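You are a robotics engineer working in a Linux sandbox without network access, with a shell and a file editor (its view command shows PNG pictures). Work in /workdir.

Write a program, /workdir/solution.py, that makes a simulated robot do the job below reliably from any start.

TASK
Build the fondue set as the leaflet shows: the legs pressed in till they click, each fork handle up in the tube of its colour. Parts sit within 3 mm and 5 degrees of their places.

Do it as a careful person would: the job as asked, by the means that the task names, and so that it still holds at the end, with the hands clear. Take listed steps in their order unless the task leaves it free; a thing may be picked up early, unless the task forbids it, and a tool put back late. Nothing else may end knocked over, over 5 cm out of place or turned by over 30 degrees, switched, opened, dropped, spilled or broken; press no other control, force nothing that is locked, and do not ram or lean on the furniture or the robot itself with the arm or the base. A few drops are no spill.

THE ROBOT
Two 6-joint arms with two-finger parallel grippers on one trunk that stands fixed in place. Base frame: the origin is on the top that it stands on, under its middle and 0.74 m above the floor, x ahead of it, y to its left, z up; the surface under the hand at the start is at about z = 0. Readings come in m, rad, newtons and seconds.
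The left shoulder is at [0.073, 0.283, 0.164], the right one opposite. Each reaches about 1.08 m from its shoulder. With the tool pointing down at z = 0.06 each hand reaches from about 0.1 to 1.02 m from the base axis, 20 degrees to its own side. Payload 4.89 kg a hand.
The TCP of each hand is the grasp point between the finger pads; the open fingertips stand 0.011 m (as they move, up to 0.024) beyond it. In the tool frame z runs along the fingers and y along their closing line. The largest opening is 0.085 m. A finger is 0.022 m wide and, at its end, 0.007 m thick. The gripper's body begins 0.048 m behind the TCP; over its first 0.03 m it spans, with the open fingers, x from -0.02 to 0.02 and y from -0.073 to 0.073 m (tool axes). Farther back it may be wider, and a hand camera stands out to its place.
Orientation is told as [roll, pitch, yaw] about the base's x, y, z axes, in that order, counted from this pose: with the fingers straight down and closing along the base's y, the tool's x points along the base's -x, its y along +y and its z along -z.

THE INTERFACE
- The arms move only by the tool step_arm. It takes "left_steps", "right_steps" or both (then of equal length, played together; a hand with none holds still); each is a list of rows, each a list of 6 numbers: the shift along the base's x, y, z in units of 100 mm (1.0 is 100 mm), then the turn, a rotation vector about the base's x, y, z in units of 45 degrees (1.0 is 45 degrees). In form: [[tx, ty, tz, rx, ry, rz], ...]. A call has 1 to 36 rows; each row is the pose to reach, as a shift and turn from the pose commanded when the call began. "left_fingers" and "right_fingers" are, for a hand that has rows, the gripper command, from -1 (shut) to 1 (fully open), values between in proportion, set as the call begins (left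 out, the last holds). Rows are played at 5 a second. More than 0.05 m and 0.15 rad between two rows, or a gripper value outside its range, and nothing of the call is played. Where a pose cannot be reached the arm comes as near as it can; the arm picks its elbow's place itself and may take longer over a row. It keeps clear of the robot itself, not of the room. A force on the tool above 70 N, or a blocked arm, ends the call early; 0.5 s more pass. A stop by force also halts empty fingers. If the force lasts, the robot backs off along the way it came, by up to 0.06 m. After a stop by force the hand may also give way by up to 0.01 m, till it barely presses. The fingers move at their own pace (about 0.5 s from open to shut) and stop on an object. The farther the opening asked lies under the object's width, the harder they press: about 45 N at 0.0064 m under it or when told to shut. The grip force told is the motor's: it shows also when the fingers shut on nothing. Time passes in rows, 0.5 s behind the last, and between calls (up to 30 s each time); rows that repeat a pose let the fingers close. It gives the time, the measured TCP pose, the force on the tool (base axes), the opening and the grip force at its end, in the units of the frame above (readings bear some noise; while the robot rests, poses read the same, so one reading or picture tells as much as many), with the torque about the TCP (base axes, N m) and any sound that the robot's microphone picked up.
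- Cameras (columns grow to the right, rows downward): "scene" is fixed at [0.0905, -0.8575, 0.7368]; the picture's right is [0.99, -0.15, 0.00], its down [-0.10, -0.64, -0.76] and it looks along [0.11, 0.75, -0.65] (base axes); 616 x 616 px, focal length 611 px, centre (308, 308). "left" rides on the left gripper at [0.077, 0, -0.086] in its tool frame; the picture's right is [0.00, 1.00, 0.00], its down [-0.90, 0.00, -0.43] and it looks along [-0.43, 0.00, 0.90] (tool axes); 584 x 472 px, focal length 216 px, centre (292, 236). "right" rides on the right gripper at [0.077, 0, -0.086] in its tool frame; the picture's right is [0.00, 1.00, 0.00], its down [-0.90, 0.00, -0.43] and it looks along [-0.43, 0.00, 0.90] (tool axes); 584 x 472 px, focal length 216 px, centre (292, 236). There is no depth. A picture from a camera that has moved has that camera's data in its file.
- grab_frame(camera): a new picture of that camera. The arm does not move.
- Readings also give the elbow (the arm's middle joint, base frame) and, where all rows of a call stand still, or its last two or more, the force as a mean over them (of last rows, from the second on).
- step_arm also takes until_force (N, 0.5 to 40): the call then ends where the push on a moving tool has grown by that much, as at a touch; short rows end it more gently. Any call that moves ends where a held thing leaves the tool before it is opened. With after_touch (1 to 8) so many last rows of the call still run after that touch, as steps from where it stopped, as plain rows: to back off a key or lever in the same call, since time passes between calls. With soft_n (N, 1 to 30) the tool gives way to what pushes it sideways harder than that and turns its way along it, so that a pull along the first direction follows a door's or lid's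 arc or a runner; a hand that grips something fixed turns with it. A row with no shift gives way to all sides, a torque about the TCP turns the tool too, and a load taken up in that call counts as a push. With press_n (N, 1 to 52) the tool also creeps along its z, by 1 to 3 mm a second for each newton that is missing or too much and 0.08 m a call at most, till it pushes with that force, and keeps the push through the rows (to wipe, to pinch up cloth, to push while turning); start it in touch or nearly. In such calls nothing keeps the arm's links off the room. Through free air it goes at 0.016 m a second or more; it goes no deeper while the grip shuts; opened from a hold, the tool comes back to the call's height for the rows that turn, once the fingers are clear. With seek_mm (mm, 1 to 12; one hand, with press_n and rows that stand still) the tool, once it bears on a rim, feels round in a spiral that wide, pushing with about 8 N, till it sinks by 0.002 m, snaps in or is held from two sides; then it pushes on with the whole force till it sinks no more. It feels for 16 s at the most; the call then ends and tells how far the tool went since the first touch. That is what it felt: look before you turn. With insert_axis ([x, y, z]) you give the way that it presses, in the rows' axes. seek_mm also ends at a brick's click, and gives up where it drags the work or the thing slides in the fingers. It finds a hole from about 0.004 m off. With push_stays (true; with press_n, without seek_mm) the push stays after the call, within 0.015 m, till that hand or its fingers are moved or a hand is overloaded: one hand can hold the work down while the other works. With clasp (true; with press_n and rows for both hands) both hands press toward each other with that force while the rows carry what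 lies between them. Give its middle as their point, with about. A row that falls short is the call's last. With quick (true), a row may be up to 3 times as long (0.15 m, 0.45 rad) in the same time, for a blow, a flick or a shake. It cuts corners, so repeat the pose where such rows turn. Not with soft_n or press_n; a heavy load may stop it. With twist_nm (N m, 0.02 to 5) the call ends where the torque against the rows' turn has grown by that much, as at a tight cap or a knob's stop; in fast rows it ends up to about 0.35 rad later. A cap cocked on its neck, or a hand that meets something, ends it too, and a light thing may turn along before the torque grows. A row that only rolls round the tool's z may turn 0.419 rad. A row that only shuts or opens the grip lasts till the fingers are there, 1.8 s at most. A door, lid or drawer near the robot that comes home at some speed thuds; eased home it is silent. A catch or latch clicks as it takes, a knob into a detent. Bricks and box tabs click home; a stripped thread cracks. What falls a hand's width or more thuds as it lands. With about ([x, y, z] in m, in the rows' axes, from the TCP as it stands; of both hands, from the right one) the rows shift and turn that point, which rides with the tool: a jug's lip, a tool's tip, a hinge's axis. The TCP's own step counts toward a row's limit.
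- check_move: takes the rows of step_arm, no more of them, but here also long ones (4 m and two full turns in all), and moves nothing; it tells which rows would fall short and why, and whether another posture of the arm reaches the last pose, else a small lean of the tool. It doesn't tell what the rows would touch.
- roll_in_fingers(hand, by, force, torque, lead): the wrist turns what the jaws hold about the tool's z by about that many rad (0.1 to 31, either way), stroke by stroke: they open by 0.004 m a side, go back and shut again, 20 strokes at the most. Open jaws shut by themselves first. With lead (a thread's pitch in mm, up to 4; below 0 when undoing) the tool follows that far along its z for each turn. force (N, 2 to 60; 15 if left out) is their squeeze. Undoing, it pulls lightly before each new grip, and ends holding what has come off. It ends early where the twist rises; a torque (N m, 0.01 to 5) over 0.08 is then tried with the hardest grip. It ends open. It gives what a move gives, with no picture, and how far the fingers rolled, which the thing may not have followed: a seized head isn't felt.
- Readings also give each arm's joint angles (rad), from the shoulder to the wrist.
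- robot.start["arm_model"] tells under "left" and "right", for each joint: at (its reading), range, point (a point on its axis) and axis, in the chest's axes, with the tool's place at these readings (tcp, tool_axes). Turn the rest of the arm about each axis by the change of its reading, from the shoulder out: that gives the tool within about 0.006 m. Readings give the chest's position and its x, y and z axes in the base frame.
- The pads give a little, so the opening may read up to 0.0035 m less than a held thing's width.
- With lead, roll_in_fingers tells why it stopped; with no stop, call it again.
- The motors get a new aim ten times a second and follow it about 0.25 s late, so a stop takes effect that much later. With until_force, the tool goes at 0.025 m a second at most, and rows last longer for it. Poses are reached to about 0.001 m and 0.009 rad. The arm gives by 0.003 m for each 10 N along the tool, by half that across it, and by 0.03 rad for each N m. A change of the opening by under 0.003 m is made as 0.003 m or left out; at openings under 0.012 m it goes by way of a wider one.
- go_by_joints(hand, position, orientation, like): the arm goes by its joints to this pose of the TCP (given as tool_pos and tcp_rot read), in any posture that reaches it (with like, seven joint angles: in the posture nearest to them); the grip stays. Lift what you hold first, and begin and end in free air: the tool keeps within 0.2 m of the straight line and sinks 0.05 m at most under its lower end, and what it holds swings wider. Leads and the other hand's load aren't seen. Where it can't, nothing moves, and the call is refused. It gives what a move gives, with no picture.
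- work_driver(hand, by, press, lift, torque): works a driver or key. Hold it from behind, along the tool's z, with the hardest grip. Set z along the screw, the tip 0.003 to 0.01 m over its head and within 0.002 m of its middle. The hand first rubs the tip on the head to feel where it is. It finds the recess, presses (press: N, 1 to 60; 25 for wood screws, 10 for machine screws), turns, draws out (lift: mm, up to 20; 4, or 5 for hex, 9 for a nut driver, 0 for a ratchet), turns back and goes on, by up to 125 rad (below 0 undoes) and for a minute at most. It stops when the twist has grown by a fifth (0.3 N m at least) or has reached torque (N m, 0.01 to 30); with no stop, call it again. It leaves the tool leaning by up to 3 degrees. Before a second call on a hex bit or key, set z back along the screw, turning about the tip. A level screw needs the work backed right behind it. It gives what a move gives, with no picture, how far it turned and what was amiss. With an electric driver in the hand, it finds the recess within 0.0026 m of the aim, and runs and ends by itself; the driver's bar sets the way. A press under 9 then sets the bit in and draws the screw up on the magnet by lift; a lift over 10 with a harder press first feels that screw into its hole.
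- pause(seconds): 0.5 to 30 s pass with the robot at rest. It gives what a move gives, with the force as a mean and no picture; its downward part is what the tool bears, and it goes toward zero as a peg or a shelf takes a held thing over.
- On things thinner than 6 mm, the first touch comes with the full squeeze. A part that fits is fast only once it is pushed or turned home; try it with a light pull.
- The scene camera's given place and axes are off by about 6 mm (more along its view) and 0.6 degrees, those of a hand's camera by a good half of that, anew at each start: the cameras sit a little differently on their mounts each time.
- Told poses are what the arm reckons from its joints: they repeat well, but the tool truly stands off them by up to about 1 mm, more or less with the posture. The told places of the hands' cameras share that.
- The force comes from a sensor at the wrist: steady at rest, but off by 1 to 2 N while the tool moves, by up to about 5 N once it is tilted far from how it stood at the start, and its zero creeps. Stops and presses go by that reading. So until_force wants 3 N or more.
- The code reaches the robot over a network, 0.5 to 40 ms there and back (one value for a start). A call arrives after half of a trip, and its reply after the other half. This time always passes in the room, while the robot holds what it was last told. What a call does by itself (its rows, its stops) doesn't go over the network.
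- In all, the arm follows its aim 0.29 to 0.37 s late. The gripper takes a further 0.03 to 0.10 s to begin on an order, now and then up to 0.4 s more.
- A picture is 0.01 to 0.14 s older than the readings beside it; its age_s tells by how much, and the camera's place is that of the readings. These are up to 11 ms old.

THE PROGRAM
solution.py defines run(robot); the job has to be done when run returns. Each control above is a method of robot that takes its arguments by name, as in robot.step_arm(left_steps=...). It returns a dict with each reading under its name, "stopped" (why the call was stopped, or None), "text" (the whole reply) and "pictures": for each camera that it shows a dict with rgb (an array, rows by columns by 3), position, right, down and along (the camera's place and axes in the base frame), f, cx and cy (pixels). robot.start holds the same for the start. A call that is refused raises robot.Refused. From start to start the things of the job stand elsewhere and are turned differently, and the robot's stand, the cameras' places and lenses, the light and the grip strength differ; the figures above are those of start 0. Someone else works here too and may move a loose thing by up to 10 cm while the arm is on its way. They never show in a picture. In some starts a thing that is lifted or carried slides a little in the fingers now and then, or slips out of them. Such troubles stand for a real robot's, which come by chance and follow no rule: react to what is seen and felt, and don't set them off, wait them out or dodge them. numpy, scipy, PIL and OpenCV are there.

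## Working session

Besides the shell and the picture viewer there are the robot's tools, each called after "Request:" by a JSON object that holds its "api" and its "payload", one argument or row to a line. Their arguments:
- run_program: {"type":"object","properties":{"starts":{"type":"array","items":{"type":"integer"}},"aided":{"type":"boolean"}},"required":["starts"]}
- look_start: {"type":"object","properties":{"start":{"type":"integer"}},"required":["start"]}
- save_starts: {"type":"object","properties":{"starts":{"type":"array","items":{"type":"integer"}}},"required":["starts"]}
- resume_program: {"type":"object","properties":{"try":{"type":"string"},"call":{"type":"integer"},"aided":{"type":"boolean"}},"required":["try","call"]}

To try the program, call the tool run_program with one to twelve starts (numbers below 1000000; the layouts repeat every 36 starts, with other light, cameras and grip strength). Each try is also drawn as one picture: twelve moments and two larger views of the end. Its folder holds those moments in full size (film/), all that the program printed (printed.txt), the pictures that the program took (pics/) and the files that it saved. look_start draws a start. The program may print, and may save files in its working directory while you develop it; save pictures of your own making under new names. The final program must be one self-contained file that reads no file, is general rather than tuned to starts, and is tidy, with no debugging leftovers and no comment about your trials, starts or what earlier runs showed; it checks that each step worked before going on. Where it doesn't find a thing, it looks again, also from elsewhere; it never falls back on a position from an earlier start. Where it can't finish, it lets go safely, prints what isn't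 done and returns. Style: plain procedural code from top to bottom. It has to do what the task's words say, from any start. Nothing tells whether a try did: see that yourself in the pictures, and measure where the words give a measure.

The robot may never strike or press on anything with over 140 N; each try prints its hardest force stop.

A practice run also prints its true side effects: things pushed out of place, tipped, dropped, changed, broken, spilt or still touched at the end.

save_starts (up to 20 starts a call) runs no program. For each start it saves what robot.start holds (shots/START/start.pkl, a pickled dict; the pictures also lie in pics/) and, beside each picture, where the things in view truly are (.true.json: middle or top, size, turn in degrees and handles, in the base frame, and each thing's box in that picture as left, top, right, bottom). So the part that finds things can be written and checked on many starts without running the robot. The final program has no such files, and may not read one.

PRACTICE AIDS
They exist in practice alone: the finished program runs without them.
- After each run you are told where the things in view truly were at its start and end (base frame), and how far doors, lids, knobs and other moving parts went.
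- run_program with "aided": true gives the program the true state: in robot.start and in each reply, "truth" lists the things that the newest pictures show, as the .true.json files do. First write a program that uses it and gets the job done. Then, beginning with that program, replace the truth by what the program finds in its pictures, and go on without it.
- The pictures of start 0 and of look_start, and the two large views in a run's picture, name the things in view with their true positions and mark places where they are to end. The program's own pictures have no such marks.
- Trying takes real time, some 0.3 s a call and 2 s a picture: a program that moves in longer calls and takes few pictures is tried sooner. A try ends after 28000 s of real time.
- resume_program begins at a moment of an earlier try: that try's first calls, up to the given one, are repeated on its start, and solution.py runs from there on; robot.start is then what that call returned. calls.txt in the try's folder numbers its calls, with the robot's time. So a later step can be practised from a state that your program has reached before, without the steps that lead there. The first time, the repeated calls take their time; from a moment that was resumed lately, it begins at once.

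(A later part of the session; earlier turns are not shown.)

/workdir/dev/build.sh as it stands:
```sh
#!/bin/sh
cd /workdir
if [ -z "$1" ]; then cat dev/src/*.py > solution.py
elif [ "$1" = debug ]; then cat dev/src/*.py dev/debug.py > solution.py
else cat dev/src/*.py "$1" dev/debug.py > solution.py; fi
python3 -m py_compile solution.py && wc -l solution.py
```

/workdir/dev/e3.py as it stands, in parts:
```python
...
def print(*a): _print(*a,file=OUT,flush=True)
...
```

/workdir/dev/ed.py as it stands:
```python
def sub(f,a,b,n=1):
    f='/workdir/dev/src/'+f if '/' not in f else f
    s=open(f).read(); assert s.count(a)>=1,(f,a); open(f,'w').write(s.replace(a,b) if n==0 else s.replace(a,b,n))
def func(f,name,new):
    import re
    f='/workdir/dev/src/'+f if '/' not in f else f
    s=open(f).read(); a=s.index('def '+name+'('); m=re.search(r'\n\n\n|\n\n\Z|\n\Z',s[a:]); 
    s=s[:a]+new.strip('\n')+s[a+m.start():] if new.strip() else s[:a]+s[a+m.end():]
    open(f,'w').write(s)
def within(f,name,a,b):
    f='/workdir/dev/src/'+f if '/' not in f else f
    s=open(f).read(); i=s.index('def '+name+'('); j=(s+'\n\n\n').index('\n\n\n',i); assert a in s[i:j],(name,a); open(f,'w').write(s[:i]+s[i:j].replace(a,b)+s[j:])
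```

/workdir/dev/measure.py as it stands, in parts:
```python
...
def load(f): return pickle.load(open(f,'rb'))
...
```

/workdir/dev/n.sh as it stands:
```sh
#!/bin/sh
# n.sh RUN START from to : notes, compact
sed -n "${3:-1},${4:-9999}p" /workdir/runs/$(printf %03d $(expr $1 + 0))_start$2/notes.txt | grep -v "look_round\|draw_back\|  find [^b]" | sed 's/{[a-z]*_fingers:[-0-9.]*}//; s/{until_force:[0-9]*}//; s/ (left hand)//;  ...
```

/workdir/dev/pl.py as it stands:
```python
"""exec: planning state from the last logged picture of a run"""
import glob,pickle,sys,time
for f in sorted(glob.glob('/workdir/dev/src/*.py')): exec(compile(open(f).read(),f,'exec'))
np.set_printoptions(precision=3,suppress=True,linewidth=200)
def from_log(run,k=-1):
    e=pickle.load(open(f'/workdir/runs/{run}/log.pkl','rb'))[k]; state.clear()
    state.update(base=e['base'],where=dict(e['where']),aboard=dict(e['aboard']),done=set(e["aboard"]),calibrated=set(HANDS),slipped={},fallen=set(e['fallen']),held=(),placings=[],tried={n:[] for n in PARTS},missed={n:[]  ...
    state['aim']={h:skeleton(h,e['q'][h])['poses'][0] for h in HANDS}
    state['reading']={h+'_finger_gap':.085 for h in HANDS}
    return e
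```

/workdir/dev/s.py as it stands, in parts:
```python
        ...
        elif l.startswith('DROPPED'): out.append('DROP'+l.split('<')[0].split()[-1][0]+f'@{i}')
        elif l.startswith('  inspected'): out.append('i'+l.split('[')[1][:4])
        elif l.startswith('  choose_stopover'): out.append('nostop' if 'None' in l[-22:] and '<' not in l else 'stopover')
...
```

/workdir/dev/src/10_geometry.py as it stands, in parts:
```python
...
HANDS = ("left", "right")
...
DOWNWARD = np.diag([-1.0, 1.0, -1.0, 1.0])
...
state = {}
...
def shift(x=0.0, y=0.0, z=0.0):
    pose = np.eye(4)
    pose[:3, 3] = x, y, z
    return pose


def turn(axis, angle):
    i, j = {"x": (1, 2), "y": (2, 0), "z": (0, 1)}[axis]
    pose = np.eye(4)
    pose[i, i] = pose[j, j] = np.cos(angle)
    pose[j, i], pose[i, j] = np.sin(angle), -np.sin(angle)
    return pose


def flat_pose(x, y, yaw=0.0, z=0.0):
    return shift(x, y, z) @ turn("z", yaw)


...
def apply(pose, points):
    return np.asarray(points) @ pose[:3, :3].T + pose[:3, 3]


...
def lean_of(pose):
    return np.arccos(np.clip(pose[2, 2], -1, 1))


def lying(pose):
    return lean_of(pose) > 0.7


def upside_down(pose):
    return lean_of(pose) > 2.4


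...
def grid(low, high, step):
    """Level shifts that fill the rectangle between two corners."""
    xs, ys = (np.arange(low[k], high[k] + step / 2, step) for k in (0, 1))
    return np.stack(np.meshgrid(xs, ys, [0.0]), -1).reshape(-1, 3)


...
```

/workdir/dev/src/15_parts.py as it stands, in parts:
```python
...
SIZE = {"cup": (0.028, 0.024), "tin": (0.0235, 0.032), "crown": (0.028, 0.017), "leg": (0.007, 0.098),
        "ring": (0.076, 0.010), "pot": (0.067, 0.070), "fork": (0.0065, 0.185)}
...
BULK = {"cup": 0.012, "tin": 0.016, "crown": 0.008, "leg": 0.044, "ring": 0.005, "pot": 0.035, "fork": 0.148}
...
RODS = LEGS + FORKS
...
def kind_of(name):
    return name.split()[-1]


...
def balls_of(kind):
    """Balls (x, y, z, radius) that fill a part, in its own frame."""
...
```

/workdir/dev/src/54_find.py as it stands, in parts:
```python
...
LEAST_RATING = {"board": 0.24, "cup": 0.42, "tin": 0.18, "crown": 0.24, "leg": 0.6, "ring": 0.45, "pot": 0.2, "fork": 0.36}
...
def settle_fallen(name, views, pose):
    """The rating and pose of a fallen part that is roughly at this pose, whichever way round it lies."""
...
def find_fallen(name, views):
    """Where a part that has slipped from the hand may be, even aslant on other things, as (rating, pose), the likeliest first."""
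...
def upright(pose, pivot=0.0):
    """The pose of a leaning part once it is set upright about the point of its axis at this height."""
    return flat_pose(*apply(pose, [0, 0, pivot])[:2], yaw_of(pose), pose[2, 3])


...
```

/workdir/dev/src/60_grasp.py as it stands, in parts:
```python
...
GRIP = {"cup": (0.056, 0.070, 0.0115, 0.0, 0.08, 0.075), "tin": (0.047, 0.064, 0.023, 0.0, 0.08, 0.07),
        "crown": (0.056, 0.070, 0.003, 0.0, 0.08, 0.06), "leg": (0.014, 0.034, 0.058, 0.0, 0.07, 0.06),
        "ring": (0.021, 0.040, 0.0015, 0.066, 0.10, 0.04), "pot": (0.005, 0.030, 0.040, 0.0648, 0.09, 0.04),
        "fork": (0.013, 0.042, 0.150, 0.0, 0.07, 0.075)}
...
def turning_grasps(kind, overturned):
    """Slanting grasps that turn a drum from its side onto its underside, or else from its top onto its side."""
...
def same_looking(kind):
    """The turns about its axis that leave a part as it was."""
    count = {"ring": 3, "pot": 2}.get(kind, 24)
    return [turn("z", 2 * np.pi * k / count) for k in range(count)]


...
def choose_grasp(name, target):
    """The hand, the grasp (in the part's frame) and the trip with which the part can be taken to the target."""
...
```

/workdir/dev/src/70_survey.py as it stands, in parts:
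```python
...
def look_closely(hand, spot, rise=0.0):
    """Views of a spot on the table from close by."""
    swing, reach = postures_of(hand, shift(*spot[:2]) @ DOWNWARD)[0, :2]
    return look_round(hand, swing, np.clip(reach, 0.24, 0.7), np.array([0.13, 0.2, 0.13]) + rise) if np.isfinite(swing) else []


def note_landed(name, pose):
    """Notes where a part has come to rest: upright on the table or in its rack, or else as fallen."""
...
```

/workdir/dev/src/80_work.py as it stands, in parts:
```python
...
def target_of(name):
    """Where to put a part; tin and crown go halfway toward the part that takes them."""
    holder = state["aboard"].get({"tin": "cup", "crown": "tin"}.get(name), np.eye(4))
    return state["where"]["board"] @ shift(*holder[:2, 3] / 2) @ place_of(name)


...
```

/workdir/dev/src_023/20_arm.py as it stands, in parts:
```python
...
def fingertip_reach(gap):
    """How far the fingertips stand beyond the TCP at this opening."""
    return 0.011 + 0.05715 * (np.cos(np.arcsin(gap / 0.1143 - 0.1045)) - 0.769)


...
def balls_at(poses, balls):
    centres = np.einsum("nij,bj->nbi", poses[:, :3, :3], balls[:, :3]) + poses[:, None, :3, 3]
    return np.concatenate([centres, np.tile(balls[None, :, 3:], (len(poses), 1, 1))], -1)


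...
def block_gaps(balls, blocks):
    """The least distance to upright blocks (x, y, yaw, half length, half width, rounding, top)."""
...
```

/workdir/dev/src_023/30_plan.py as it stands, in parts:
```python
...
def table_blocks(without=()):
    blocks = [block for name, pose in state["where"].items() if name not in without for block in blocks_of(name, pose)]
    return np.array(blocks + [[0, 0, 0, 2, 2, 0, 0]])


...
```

```bash
cd /workdir; python3 dev/s.py 24 | grep -v FINAL; for s in 44 47 48 53; do echo == $s; grep -n "inspected\|  fallen" runs/024_start$s/notes.txt | sed 's/  fallen \([a-z]*\) \[\(\[[^]]*\]\).*\]\] /F \1 \2 /; s/  inspected/I/' | cut -c1-105 | head -16; done
```

```text
44 n=203 t=494.9 cpu 85.44 S@1 r|cup:r thud DROPc@51 FAIL@38 S@57 r i0.33 i0.25 i0.62|cup:l|tin:r thud DROPc@138 FAIL@125 S@144 r i0.81 slid3@186|cro:l thud DROPc@218 FAIL@206 S@224 r i0.69 
47 n=353 t=860.0 cpu 117.6 S@1 r|cup:r12 thud DROPc@51 FAIL@39 S@57 r i0.72|cup:l err-3.0,-1.5@91 err-3.2,-1.0@94 err-3.9,-1.0@96|tin:r thud DROPc@135 FAIL@122 S@141 r i0.70|tin:l|cro:l err-2.8,-1.0@203 err-2.6,-0.5@206 err-3.0,-0.8@208 thud DROPc@215 FAIL@202 S@221 r i0.17 i0.14 short@270 FAIL@267 short@280 FAIL@277 short@290 FAIL@287|cro:l12 seek@315 seek@328 seek@341 FAIL@297 S@351 r i0.67 stopover|cro:l125 FAIL@386 S@402 r i0.59 nostop S@434 r nostop S@458 r nostop 
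48 n=223 t=524.6 cpu 89.57 S@1 r|cup:r thud DROPc@49 FAIL@37 S@55 r i0.71|cup:l|tin:r thud DROPc@131 FAIL@118 S@137 r i0.77|tin:l|cro:r thud DROPc@210 FAIL@197 S@216 r i0.21 nostop S@261 r nostop S@284 r nostop 
53 n=280 t=672.2 cpu 102.3 S@1 r|cup:r thud DROPc@52 FAIL@40 S@58 r i0.64 slid3@100|tin:r thud DROPc@129 FAIL@116 S@135 r i0.68 stopover|tin:r135 FAIL@171 S@187 r stopover|tin:l45 none@215 FAIL@214 S@218 r i0.58 stopover FAIL@252 S@269 r|tin:l|cro:r thud DROPc@338 FAIL@325 S@344 r i0.73|cro:l 
== 44
80:F cup [0.5652 <56.8 -267.9 -5.0 y0.0 l2.4>] ERR 60.8 -390.4 -5.0 tilt 0 (17.3s)
86:I cup [0.3324 <54.2 -270.6 -7.1 y0.2 l5.0>] ERR 59.1 -393.1 -7.2 tilt 0
89:I cup [0.2574 <57.7 -269.6 11.0 y-0.1 l153.1>] ERR 59.8 -396.7 -11.7 tilt 0
93:I cup [0.6265 <-4.8 121.8 -0.9 y0.0 l0.8>] ERR -0.9 -0.2 -0.9 tilt 0
166:F tin [0.5712 <263.4 -275.6 0.5 y77.1 l2.8>] ERR -0.9 0.7 0.5 tilt 0 (15.1s)
170:I tin [0.8163 <264.6 -275.5 0.4 y77.1 l0.4>] ERR -0.5 0.6 0.4 tilt 0
245:F crown [0.519 <54.3 -272.6 -2.4 y-0.0 l1.6>] ERR -0.7 -1.8 -2.9 tilt 0 (11.3s)
250:I crown [0.6991 <54.4 -270.8 0.6 y-0.0 l1.3>] ERR -0.5 -0.0 0.1 tilt 0
== 47
80:F cup [0.7007 <262.2 -427.4 0.1 y0.1 l4.5>] ERR 1.1 1.4 0.0 tilt 0 (15.4s)
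84:I cup [0.7217 <262.3 -427.9 -0.3 y0.0 l0.8>] ERR 0.1 1.2 -0.3 tilt 0
163:F tin [0.401 <528.3 -36.1 -1.1 y0.0 l2.0>] ERR 0.7 1.1 -1.1 tilt 0 (13.8s)
167:I tin [0.7079 <527.2 -36.2 1.6 y0.0 l1.3>] ERR -0.1 0.7 1.6 tilt 0
243:F crown [0.5357 <88.4 -291.9 19.1 y-0.0 l178.0>]  (12.8s)
254:I crown [0.1788 <246.4 -13.1 23.3 y-49.0 l92.7>] 
261:I crown [0.1405 <181.8 -95.9 19.4 y-11.5 l92.3>] 
374:F crown [0.6724 <233.6 -55.7 68.6 y0.4 l171.8>] ERR -0.4 1.6 -0.8 tilt 180 (14.0s)
379:I crown [0.6796 <234.8 -57.2 70.3 y0.1 l178.6>] ERR -0.4 0.8 0.8 tilt 180
425:F crown [0.6261 <105.9 -245.9 29.3 y-111.2 l90.8>] ERR 1.2 1.6 1.2 tilt 90 (9.9s)
431:I crown [0.5968 <103.1 -231.3 28.3 y123.8 l90.4>] ERR -1.9 -0.8 0.2 tilt 90
== 48
78:F cup [0.5622 <306.8 -207.5 2.7 y-0.0 l2.1>] ERR 0.5 1.2 2.7 tilt 0 (16.9s)
82:I cup [0.711 <306.6 -208.2 -0.3 y-0.0 l0.5>] ERR 0.5 0.8 -0.3 tilt 0
159:F tin [0.4878 <219.1 -124.7 1.4 y-0.0 l1.2>] ERR 0.4 0.4 1.4 tilt 0 (13.6s)
163:I tin [0.7722 <220.0 -124.3 0.5 y-0.0 l0.8>] ERR 0.9 0.6 0.5 tilt 0
237:F crown [0.7771 <70.0 -33.1 19.3 y-0.1 l177.7>] ERR 1.2 0.2 1.8 tilt 180 (16.5s)
258:I crown [0.2176 <266.4 159.1 23.6 y159.4 l91.0>] ERR 205.3 189.0 14.5 tilt 180
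== 53
81:F cup [0.5431 <319.2 -340.5 -1.8 y-0.0 l0.8>] ERR -1.7 -0.4 -1.8 tilt 0 (15.9s)
85:I cup [0.6458 <320.0 -340.0 -0.3 y-0.0 l0.1>] ERR -1.0 0.0 -0.3 tilt 0
157:F tin [0.712 <206.3 -160.5 32.6 y-0.1 l172.7>] ERR -2.2 -1.5 0.7 tilt 180 (13.0s)
164:I tin [0.6819 <206.3 -160.3 33.2 y0.5 l173.9>] ERR -0.6 -0.6 1.3 tilt 180
240:F tin [0.4472 <151.5 -223.9 23.4 y-132.1 l89.9>] ERR -0.9 -0.9 -0.6 tilt 90 (15.2s)
246:I tin [0.5895 <150.9 -223.4 23.7 y-119.0 l89.4>] ERR -1.4 -0.3 -0.1 tilt 90
365:F crown [0.7007 <281.7 -220.4 17.5 y0.0 l176.8>] ERR -0.8 -0.5 -0.0 tilt 0 (14.6s)
369:I crown [0.7395 <282.0 -219.4 2.0 y0.2 l3.6>] ERR -1.3 0.1 1.5 tilt 0
```

```bash
cd /workdir; grep -n "calibrate" runs/024_start47/notes.txt | head; W=130 sh dev/n.sh 24 47 90 112 | grep -v "^#"; python3 - <<'E'
import pickle,numpy as np
from scipy.spatial.transform import Rotation as R
for r in ('024_start47','021_start47'):
  L=pickle.load(open(f'/workdir/runs/{r}/log.pkl','rb'))
  for h,m in L[-1]['mount'].items(): print(r,h,(m[:3,3]*1000).round(1),np.degrees(R.from_matrix(m[:3,:3]).as_rotvec()).round(2))
E
W=130 sh dev/n.sh 24 47 384 402 | cut -c1-140
```

```text
25:>>> calibrate [left]
30:<<< calibrate  -> True  (1.0s)
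31:>>> calibrate [right]
37:<<< calibrate  -> True  (1.1s)
>>> install [cup left <0.0 0.0 31.3 y-105.0 l180.0> None]
locate cup v24 score 0.79 <259.0 -430.5 0.0 y0.0 l0.0> ERR -3.0 -1.5 0.0
locate cup v25 score 0.63 <258.8 -430.0 0.0 y0.0 l0.0> ERR -3.2 -1.0 0.0
locate cup v26 score 0.54 <258.1 -430.0 0.0 y0.0 l0.0> ERR -3.9 -1.0 0.0
grip [cup left <0.0 0.0 31.3 y-105.0 l180.0> v24] -> <0.1 0.6 32.2 y-105.0 l179.9>  
lift_out [cup left] -> True  
held_pose cup v27 score 0.61 -> 0.71 SLID [-0.885 -0.185 0.256] <232.4 -58.6 91.2 y-131.6 l0.4> ERR -1.5 -0.7 0.2 tilt 1
board v27 True score 0.70 share 0.82 ERR -1.0 -0.8 -0.3 yaw -0.3
held_pose cup v28 score 0.64 -> 0.77 SLID [-0.257 0.542 0.05] <232.3 -60.2 28.5 y-131.4 l0.1> ERR -1.7 -0.2 0.5
board v28 True score 0.68 share 0.74 ERR -1.3 -0.5 -0.3 yaw -0.4
lower [cup left <233.2 -60.1 47.9 y123.6 l179.6>] -> True  
put [cup left <0.1 0.6 32.2 y-105.0 l179.9>] -> True  
024_start47 left [ 0.5 -1.3  4.2] [-0.32  0.02 -0.06]
024_start47 right [-2.2  2.7  0.5] [-0.21  0.02  0.09]
021_start47 left [ 0.6 -1.7  4.2] [-0.38  0.02 -0.  ]
021_start47 right [-2.2  2.7  0.5] [-0.21  0.04  0.06]
#286 attempt:1610 l t=710.5 p=[0.3502 0.0465 0.3606] F=[-1.6 1.1 0.2] g=0.0852  
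#287 attempt:1610 l t=714.2 p=[0.2398 -0.0482 0.1567] F=[-1.9 0.8 1.5] g=0.0852  
>>> install [crown left <4.8 -8.4 -6.8 y-60.0 l55.0> <160.0 -248.5 28.0 y90.0 l90.0>]
locate crown v88 score 0.62 <233.3 -57.2 68.9 y0.1 l178.8> ERR -1.8 0.9 -0.6 tilt 180
#289 grip:1414 l t=715.8 p=[0.238 -0.0486 0.146] F=[-1.7 0.8 1.2] g=0.0704  
#290 grip:1415 l t=719.9 p=[0.2381 -0.0488 0.0754] F=[-1.5 0.8 0.8] g=0.0704  
locate crown v89 score 0.48 <232.9 -57.6 68.7 y0.1 l178.9> ERR -2.2 0.4 -0.8 tilt 180
#292 grip:1425 l t=721.7 p=[0.2381 -0.0488 0.0755] F=[-1.7 0.4 1.2] g=0.056  
locate crown v90 score 0.52 <233.3 -58.1 68.5 y0.1 l178.9> ERR -0.9 -0.1 -1.0 tilt 180
grip [crown left <4.8 -8.4 -6.8 y-60.0 l55.0> v88] -> <-0.2 0.6 12.6 y71.7 l55.3>  
#294 lift_out:1447 l t=723.9 p=[0.238 -0.0493 0.1558] F=[-1.3 0.7 -0.2] g=0.056  
lift_out [crown left] -> True  
#295 carry:1465 l t=727.8 p=[0.1651 -0.2552 0.0977] F=[-1.0 1.0 2.2] g=0.056  
#296 lower:1473 l t=734.6 p=[0.165 -0.2557 0.0369] F=[0.0 2.0 2.7] g=0.056  ['stopped in row 31
lower [crown left <164.7 -255.5 37.4 y70.8 l135.3>] -> True  
#297 let_go:1380 l t=736.2 p=[0.165 -0.2557 0.0369] F=[0.2 1.6 2.0] g=0.0708  
#298 rise:1376 l t=737.9 p=[0.1648 -0.2557 0.1066] F=[-0.2 1.9 1.6] g=0.0708  
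<<< install  -> False  
>>> survey [[crown]]
```

```bash
cd /workdir; python3 - <<'E'
exec(open('dev/ed.py').read())
func('60_grasp.py','turning_grasps','''
def tumbled_grasps(kind, pose, target):
    """Grasps on a drum that is on its side or upside down, each with a cost; slanting ones give it a quarter turn."""
    middle = np.pi / 4 if abs(lean_of(pose) - lean_of(target)) > 0.8 else 0.0 if upside_down(pose) else np.pi / 2
    near_tips = shift(z=0.008 - fingertip_reach(GRIP[kind][0]))
    grasps = [(shift(z=min(0.017, 0.7 * SIZE[kind][1])) @ turn("y", -middle - change) @ DOWNWARD @ near_tips @ turn("z", roll), 3 * abs(change))
              for change in np.radians([0, 10, -10]) for roll in (0, np.pi)]
    if not upside_down(pose):
        return grasps
    return [(spin @ shift(z=SIZE[kind][1]) @ turn("x", np.pi) @ grasp, cost) for spin in same_looking(kind)[::2] for grasp, cost in grasps]
''')
within('60_grasp.py','tumbled_grasps','shift(z=min(0.017, 0.7 * SIZE[kind][1]))','shift(z=0.017 if middle == np.pi / 4 else 0.012)')
within('60_grasp.py','choose_grasp','turning_grasps(kind, upside_down(where))','tumbled_grasps(kind, where, target)')
func('60_grasp.py','choose_stopover','''
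def resting_pose(kind, quarters):
    """How a part rests on the table when it is tipped over by this many quarter turns."""
    radius, height = SIZE[kind]
    return shift(z=radius if quarters == 1 else height / 2) @ turn("y", quarters * np.pi / 2) @ shift(z=-height / 2)


def has_way_on(name, spot):
    """Whether the part could be taken on from this spot: to its place or, if it has tumbled, a quarter turn nearer to upright."""
    origin, state["where"][name] = state["where"][name], spot
    righted = shift(*spot[:2, 3]) @ resting_pose(kind_of(name), int(upside_down(spot)))
    choice = choose_grasp(name, righted if name not in RODS and lying(spot) else target_of(name))
    state["where"][name] = origin
    return choice is not None


def choose_stopover(name):
    """A clear spot on the table from which an awkwardly placed part can go on, and the grasp to get it there."""
    kind, origin = kind_of(name), state["where"][name]
    quarters = lying(origin) * (1 + upside_down(origin))
    for rest in [1] if name in RODS else sorted({max(quarters - 1, 0), quarters}):
        spots = np.array([flat_pose(x, y, yaw) @ resting_pose(kind, rest)
                          for x, y, _ in grid((0.16, -0.56), (0.48, 0.56), 0.08) for yaw in np.radians(np.arange(0, 360, 45))])
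        rooms = block_gaps(balls_at(spots, balls_of(kind)), table_blocks((name,))[:-1])
        merits = np.minimum(rooms, 0.08) - 0.04 * np.linalg.norm(spots[:, :3, 3] - origin[:3, 3], axis=1) - 0.1 * abs(spots[:, 0, 3] - 0.32)
        merits += 0.02 * np.random.default_rng(len(state["tried"][name])).random(len(spots))
        for k in [k for k in np.argsort(-merits) if rooms[k] > 0.03][:30]:
            choice = choose_grasp(name, spots[k])
            if choice and has_way_on(name, spots[k]):
                return choice, spots[k]
    return None, None
''')
func('70_survey.py','trace_fallen','''
def trace_fallen(name, views):
    """Looks closely, where an arm can, at the places where a part that has slipped may lie, and notes it where it is found."""
    least = max(LEAST_RATING[kind_of(name)], 0.35)
    for score, guess in find_fallen(name, views)[:3]:
        if score < 0.6 * least:
            return
        spot, pose = apply(guess, [0, 0, BULK[kind_of(name)]]), guess
        for hand in sorted(HANDS, key=lambda hand: abs(np.linalg.norm(spot - state["base"][hand]) - 0.45)):
            close = look_closely(hand, spot)
            if len(close) > 1:
                score, pose = settle_fallen(name, close, guess)
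                break
        if score > least:
            return note_landed(name, pose)
        state["missed"][name].append(guess)
''')
E
OPENBLAS_NUM_THREADS=1 python3 - <<'E'
exec(open('/workdir/dev/pl.py').read())
for run,P in (('024_start47',None),('024_start48',shift(.069,-.033)@resting_pose('crown',2)),('024_start47',shift(.088,-.292)@resting_pose('crown',2))):
    e=from_log(run)
    if P is not None: state['where']['crown']=P; state['fallen'].add('crown')
    for k in range(3):
        t0=time.time(); c,s=choose_stopover('crown'); print(run,state['where']['crown'][:3,3],round(np.degrees(lean_of(state['where']['crown']))),'->',c and (c[0],s[:3,3],round(np.degrees(lean_of(s)))),round(time.time()-t0,1))
        if not c or not lying(s): break
        state['where']['crown']=s
E
```

```text
024_start47 [ 0.103 -0.231  0.028] 90 -> ('left', array([ 0.311, -0.56 ,  0.028]), 90) 1.0
024_start47 [ 0.311 -0.56   0.028] 90 -> ('right', array([ 0.32, -0.56,  0.  ]), 0) 0.2
024_start48 [ 0.069 -0.033  0.017] 180 -> None 2.4
024_start47 [ 0.088 -0.292  0.017] 180 -> ('right', array([ 0.311, -0.56 ,  0.028]), 90) 0.5
024_start47 [ 0.311 -0.56   0.028] 90 -> ('right', array([ 0.32, -0.56,  0.  ]), 0) 0.2
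```

```bash
cd /workdir; python3 - <<'E'
exec(open('dev/ed.py').read())
within('60_grasp.py','choose_stopover','grid((0.16, -0.56), (0.48, 0.56), 0.08)','grid((0.18, -0.42), (0.46, 0.42), 0.07)')
E
sh dev/build.sh dev/e12.py
```

```text
1799 solution.py
```

Request:
{"api": "run_program", "payload": {
  "starts": [42,51,55],
  "aided": true
}}

```text
start 42: the program ran to its end; ended at 1642 s after 762 calls; force stops 0; side effects: none; picture: runs/025_start42/film.png
truly, at the start (base frame, m): basalt board middle [0.236, 0.027, 0.036], turned 101.0 degrees; burner cup middle [0.452, -0.064, 0.012], turned -113.0 degrees; fuel tin middle [0.363, -0.389, 0.016], turned 174.0 degrees; flame crown middle [0.253, -0.4, 0.009], turned -9.0 degrees; stand ring middle [0.437, 0.276, 0.005], turned -165.0 degrees; enamel caquelon middle [0.394, -0.234, 0.035], turned -180.0 degrees; green dipping fork middle [0.327, 0.478, 0.101], turned -106.0 degrees; blue dipping fork middle [0.38, 0.462, 0.101], turned -106.0 degrees; yellow dipping fork middle [0.433, 0.447, 0.101], turned -106.0 degrees; red dipping fork middle [0.486, 0.431, 0.101], turned -106.0 degrees; stand leg middle [0.214, 0.348, 0.057], turned 85.0 degrees; stand leg middle [0.209, 0.294, 0.057], turned 85.0 degrees; stand leg middle [0.204, 0.239, 0.057], turned 85.0 degrees; fork rack middle [0.406, 0.455, 0.016], turned -16.0 degrees; leaflet middle [0.656, 0.068, 0.133], turned -92.0 degrees; leg rack middle [0.209, 0.294, 0.016], turned -95.0 degrees
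truly, at the end (base frame, m): basalt board middle [0.236, 0.027, 0.036], turned 101.0 degrees; burner cup middle [0.452, -0.064, 0.012], turned -113.0 degrees; fuel tin middle [0.363, -0.389, 0.016], turned 174.0 degrees; flame crown middle [0.253, -0.4, 0.009], turned -9.0 degrees; stand ring middle [0.236, 0.027, 0.109], turned 101.0 degrees; enamel caquelon middle [0.236, 0.027, 0.137], turned -78.0 degrees; green dipping fork middle [0.19, -0.09, 0.109], turned 158.0 degrees; blue dipping fork middle [0.286, 0.143, 0.109], turned -95.0 degrees; yellow dipping fork middle [0.147, 0.119, 0.109], turned -97.0 degrees; red dipping fork middle [0.509, 0.453, 0.033], turned 106.0 degrees; stand leg middle [0.257, 0.089, 0.065], turned 105.0 degrees; fork rack middle [0.405, 0.454, 0.016], turned -17.0 degrees; leg rack middle [0.209, 0.294, 0.016], turned -95.0 degrees
Not done, these parts are not in place: red fork

start 51: the program ran to its end; ended at 3176 s after 1103 calls; force stops 0; side effects: none; picture: runs/025_start51/film.png
truly, at the start (base frame, m): basalt board middle [0.377, -0.154, 0.036], turned -77.0 degrees; burner cup middle [0.189, -0.21, 0.012], turned -89.0 degrees; fuel tin middle [0.202, -0.082, 0.016], turned 26.0 degrees; flame crown middle [0.112, -0.246, 0.009], turned -6.0 degrees; stand ring middle [0.393, 0.111, 0.005], turned -70.0 degrees; enamel caquelon middle [0.181, -0.6, 0.035], turned -162.0 degrees; green dipping fork middle [0.302, 0.335, 0.101], turned -114.0 degrees; blue dipping fork middle [0.353, 0.313, 0.101], turned -114.0 degrees; yellow dipping fork middle [0.403, 0.29, 0.101], turned -114.0 degrees; red dipping fork middle [0.453, 0.268, 0.101], turned -114.0 degrees; stand leg middle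 [0.248, 0.167, 0.057], turned 86.0 degrees; stand leg middle [0.244, 0.112, 0.057], turned 86.0 degrees; stand leg middle [0.241, 0.057, 0.057], turned 86.0 degrees; leaflet middle [0.618, -0.099, 0.133], turned -90.0 degrees; fork rack middle [0.378, 0.301, 0.016], turned -24.0 degrees
truly, at the end (base frame, m): basalt board middle [0.382, -0.15, 0.036], turned -79.0 degrees; burner cup middle [0.189, -0.21, 0.012], turned -89.0 degrees; fuel tin middle [0.202, -0.082, 0.016], turned 26.0 degrees; flame crown middle [0.112, -0.246, 0.009], turned -6.0 degrees; stand ring middle [0.393, 0.111, 0.005], turned -70.0 degrees; enamel caquelon middle [0.181, -0.6, 0.035], turned -162.0 degrees; green dipping fork middle [0.302, 0.335, 0.101], turned -114.0 degrees; blue dipping fork middle [0.353, 0.313, 0.101], turned -114.0 degrees; yellow dipping fork middle [0.403, 0.29, 0.101], turned -114.0 degrees; red dipping fork middle [0.453, 0.268, 0.101], turned -114.0 degrees; stand leg middle [0.447, -0.137, 0.065], turned 38.0 degrees; stand leg middle [0.367, -0.086, 0.023], turned 74.0 degrees; stand leg middle [0.339, -0.1, 0.065], turned 46.0 degrees; fork rack middle [0.378, 0.301, 0.016], turned -24.0 degrees; leaflet middle [0.618, -0.099, 0.133], turned -90.0 degrees; leg rack middle [0.244, 0.112, 0.016], turned -94.0 degrees
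EXCEPTION RuntimeError('cap')

start 55: the program ran to its end; ended at 1036 s after 500 calls; force stops 0; side effects: none; picture: runs/025_start55/film.png
truly, at the start (base frame, m): basalt board middle [0.312, -0.038, 0.036], turned -18.0 degrees; burner cup middle [0.286, -0.534, 0.012], turned 79.0 degrees; fuel tin middle [0.205, -0.275, 0.016], turned 105.0 degrees; flame crown middle [0.095, -0.234, 0.009], turned -145.0 degrees; stand ring middle [0.36, 0.185, 0.005], turned -89.0 degrees; enamel caquelon middle [0.449, -0.392, 0.035], turned 168.0 degrees; green dipping fork middle [0.262, 0.379, 0.101], turned -95.0 degrees; blue dipping fork middle [0.316, 0.374, 0.101], turned -95.0 degrees; yellow dipping fork middle [0.371, 0.369, 0.101], turned -95.0 degrees; red dipping fork middle [0.426, 0.364, 0.101], turned -95.0 degrees; stand leg middle [0.177, 0.263, 0.057], turned 64.0 degrees; stand leg middle [0.153, 0.213, 0.057], turned 64.0 degrees; stand leg middle [0.128, 0.164, 0.057], turned 64.0 degrees; leaflet middle [0.647, -0.017, 0.133], turned -90.0 degrees; fork rack middle [0.344, 0.372, 0.016], turned -5.0 degrees
truly, at the end (base frame, m): basalt board middle [0.312, -0.038, 0.036], turned -18.0 degrees; burner cup middle [0.286, -0.534, 0.012], turned 79.0 degrees; fuel tin middle [0.205, -0.275, 0.016], turned 105.0 degrees; flame crown middle [0.095, -0.234, 0.009], turned -145.0 degrees; stand ring middle [0.312, -0.039, 0.109], turned -138.0 degrees; enamel caquelon middle [0.313, -0.037, 0.137], turned 163.0 degrees; green dipping fork middle [0.216, 0.076, 0.062], turned 83.0 degrees; blue dipping fork middle [0.386, -0.139, 0.109], turned 121.0 degrees; yellow dipping fork middle [0.431, 0.002, 0.109], turned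 69.0 degrees; red dipping fork middle [0.187, -0.072, 0.109], turned -52.0 degrees; stand leg middle [0.356, -0.087, 0.065], turned 106.0 degrees; stand leg middle [0.247, -0.052, 0.065], turned 62.0 degrees; leg rack middle [0.154, 0.213, 0.016], turned -116.0 degrees; fork rack middle [0.346, 0.373, 0.016], turned -6.0 degrees
The fondue set is built.
```

```bash
cd /workdir && ls && wc -l dev/src/*.py
```

```text
__pycache__
dev
pics
runs
shots
solution.py
start0
   98 dev/src/10_geometry.py
   66 dev/src/15_parts.py
  133 dev/src/20_arm.py
  126 dev/src/30_plan.py
   78 dev/src/40_move.py
   95 dev/src/50_outlines.py
  179 dev/src/52_vision.py
  305 dev/src/54_find.py
  175 dev/src/60_grasp.py
  101 dev/src/70_survey.py
  234 dev/src/80_work.py
   74 dev/src/90_run.py
 1664 total
```

```bash
cd /workdir && OPENBLAS_NUM_THREADS=1 python3 dev/s.py 25 55 2>&1 | tail -80
```

```text
55 n=500 t=1035.6 cpu 158.8 S@1 r|fir:r DROPc@56 FAIL@43 S@63 r i0.76|fir:l|thi:r DROPl@141 FAIL@130 S@148 r i0.73|sec:r DROPl@225 FAIL@214 S@232 r i0.72|sec:l|rin:l|pot:r|yel:l DROPl@367 FAIL@356 S@374 r i0.62 slid2@413|blu:l DROPl@440 FAIL@429 S@447 r i0.80|gre:l DROPl@512 FAIL@501 S@519 r i0.53 seek@562 err20.9,-11.5@570|red:l DROPl@585 FAIL@574 S@592 r i0.81 
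    FINAL cup 496.7/0 tin 260.0/0 cro 292.4/0 rin 1.0/0 caq 1.4/0/y1 gre 22.6/52 blu 3.6/3 yel 5.0/3 red 3.5/3 The fondue set is built.
```

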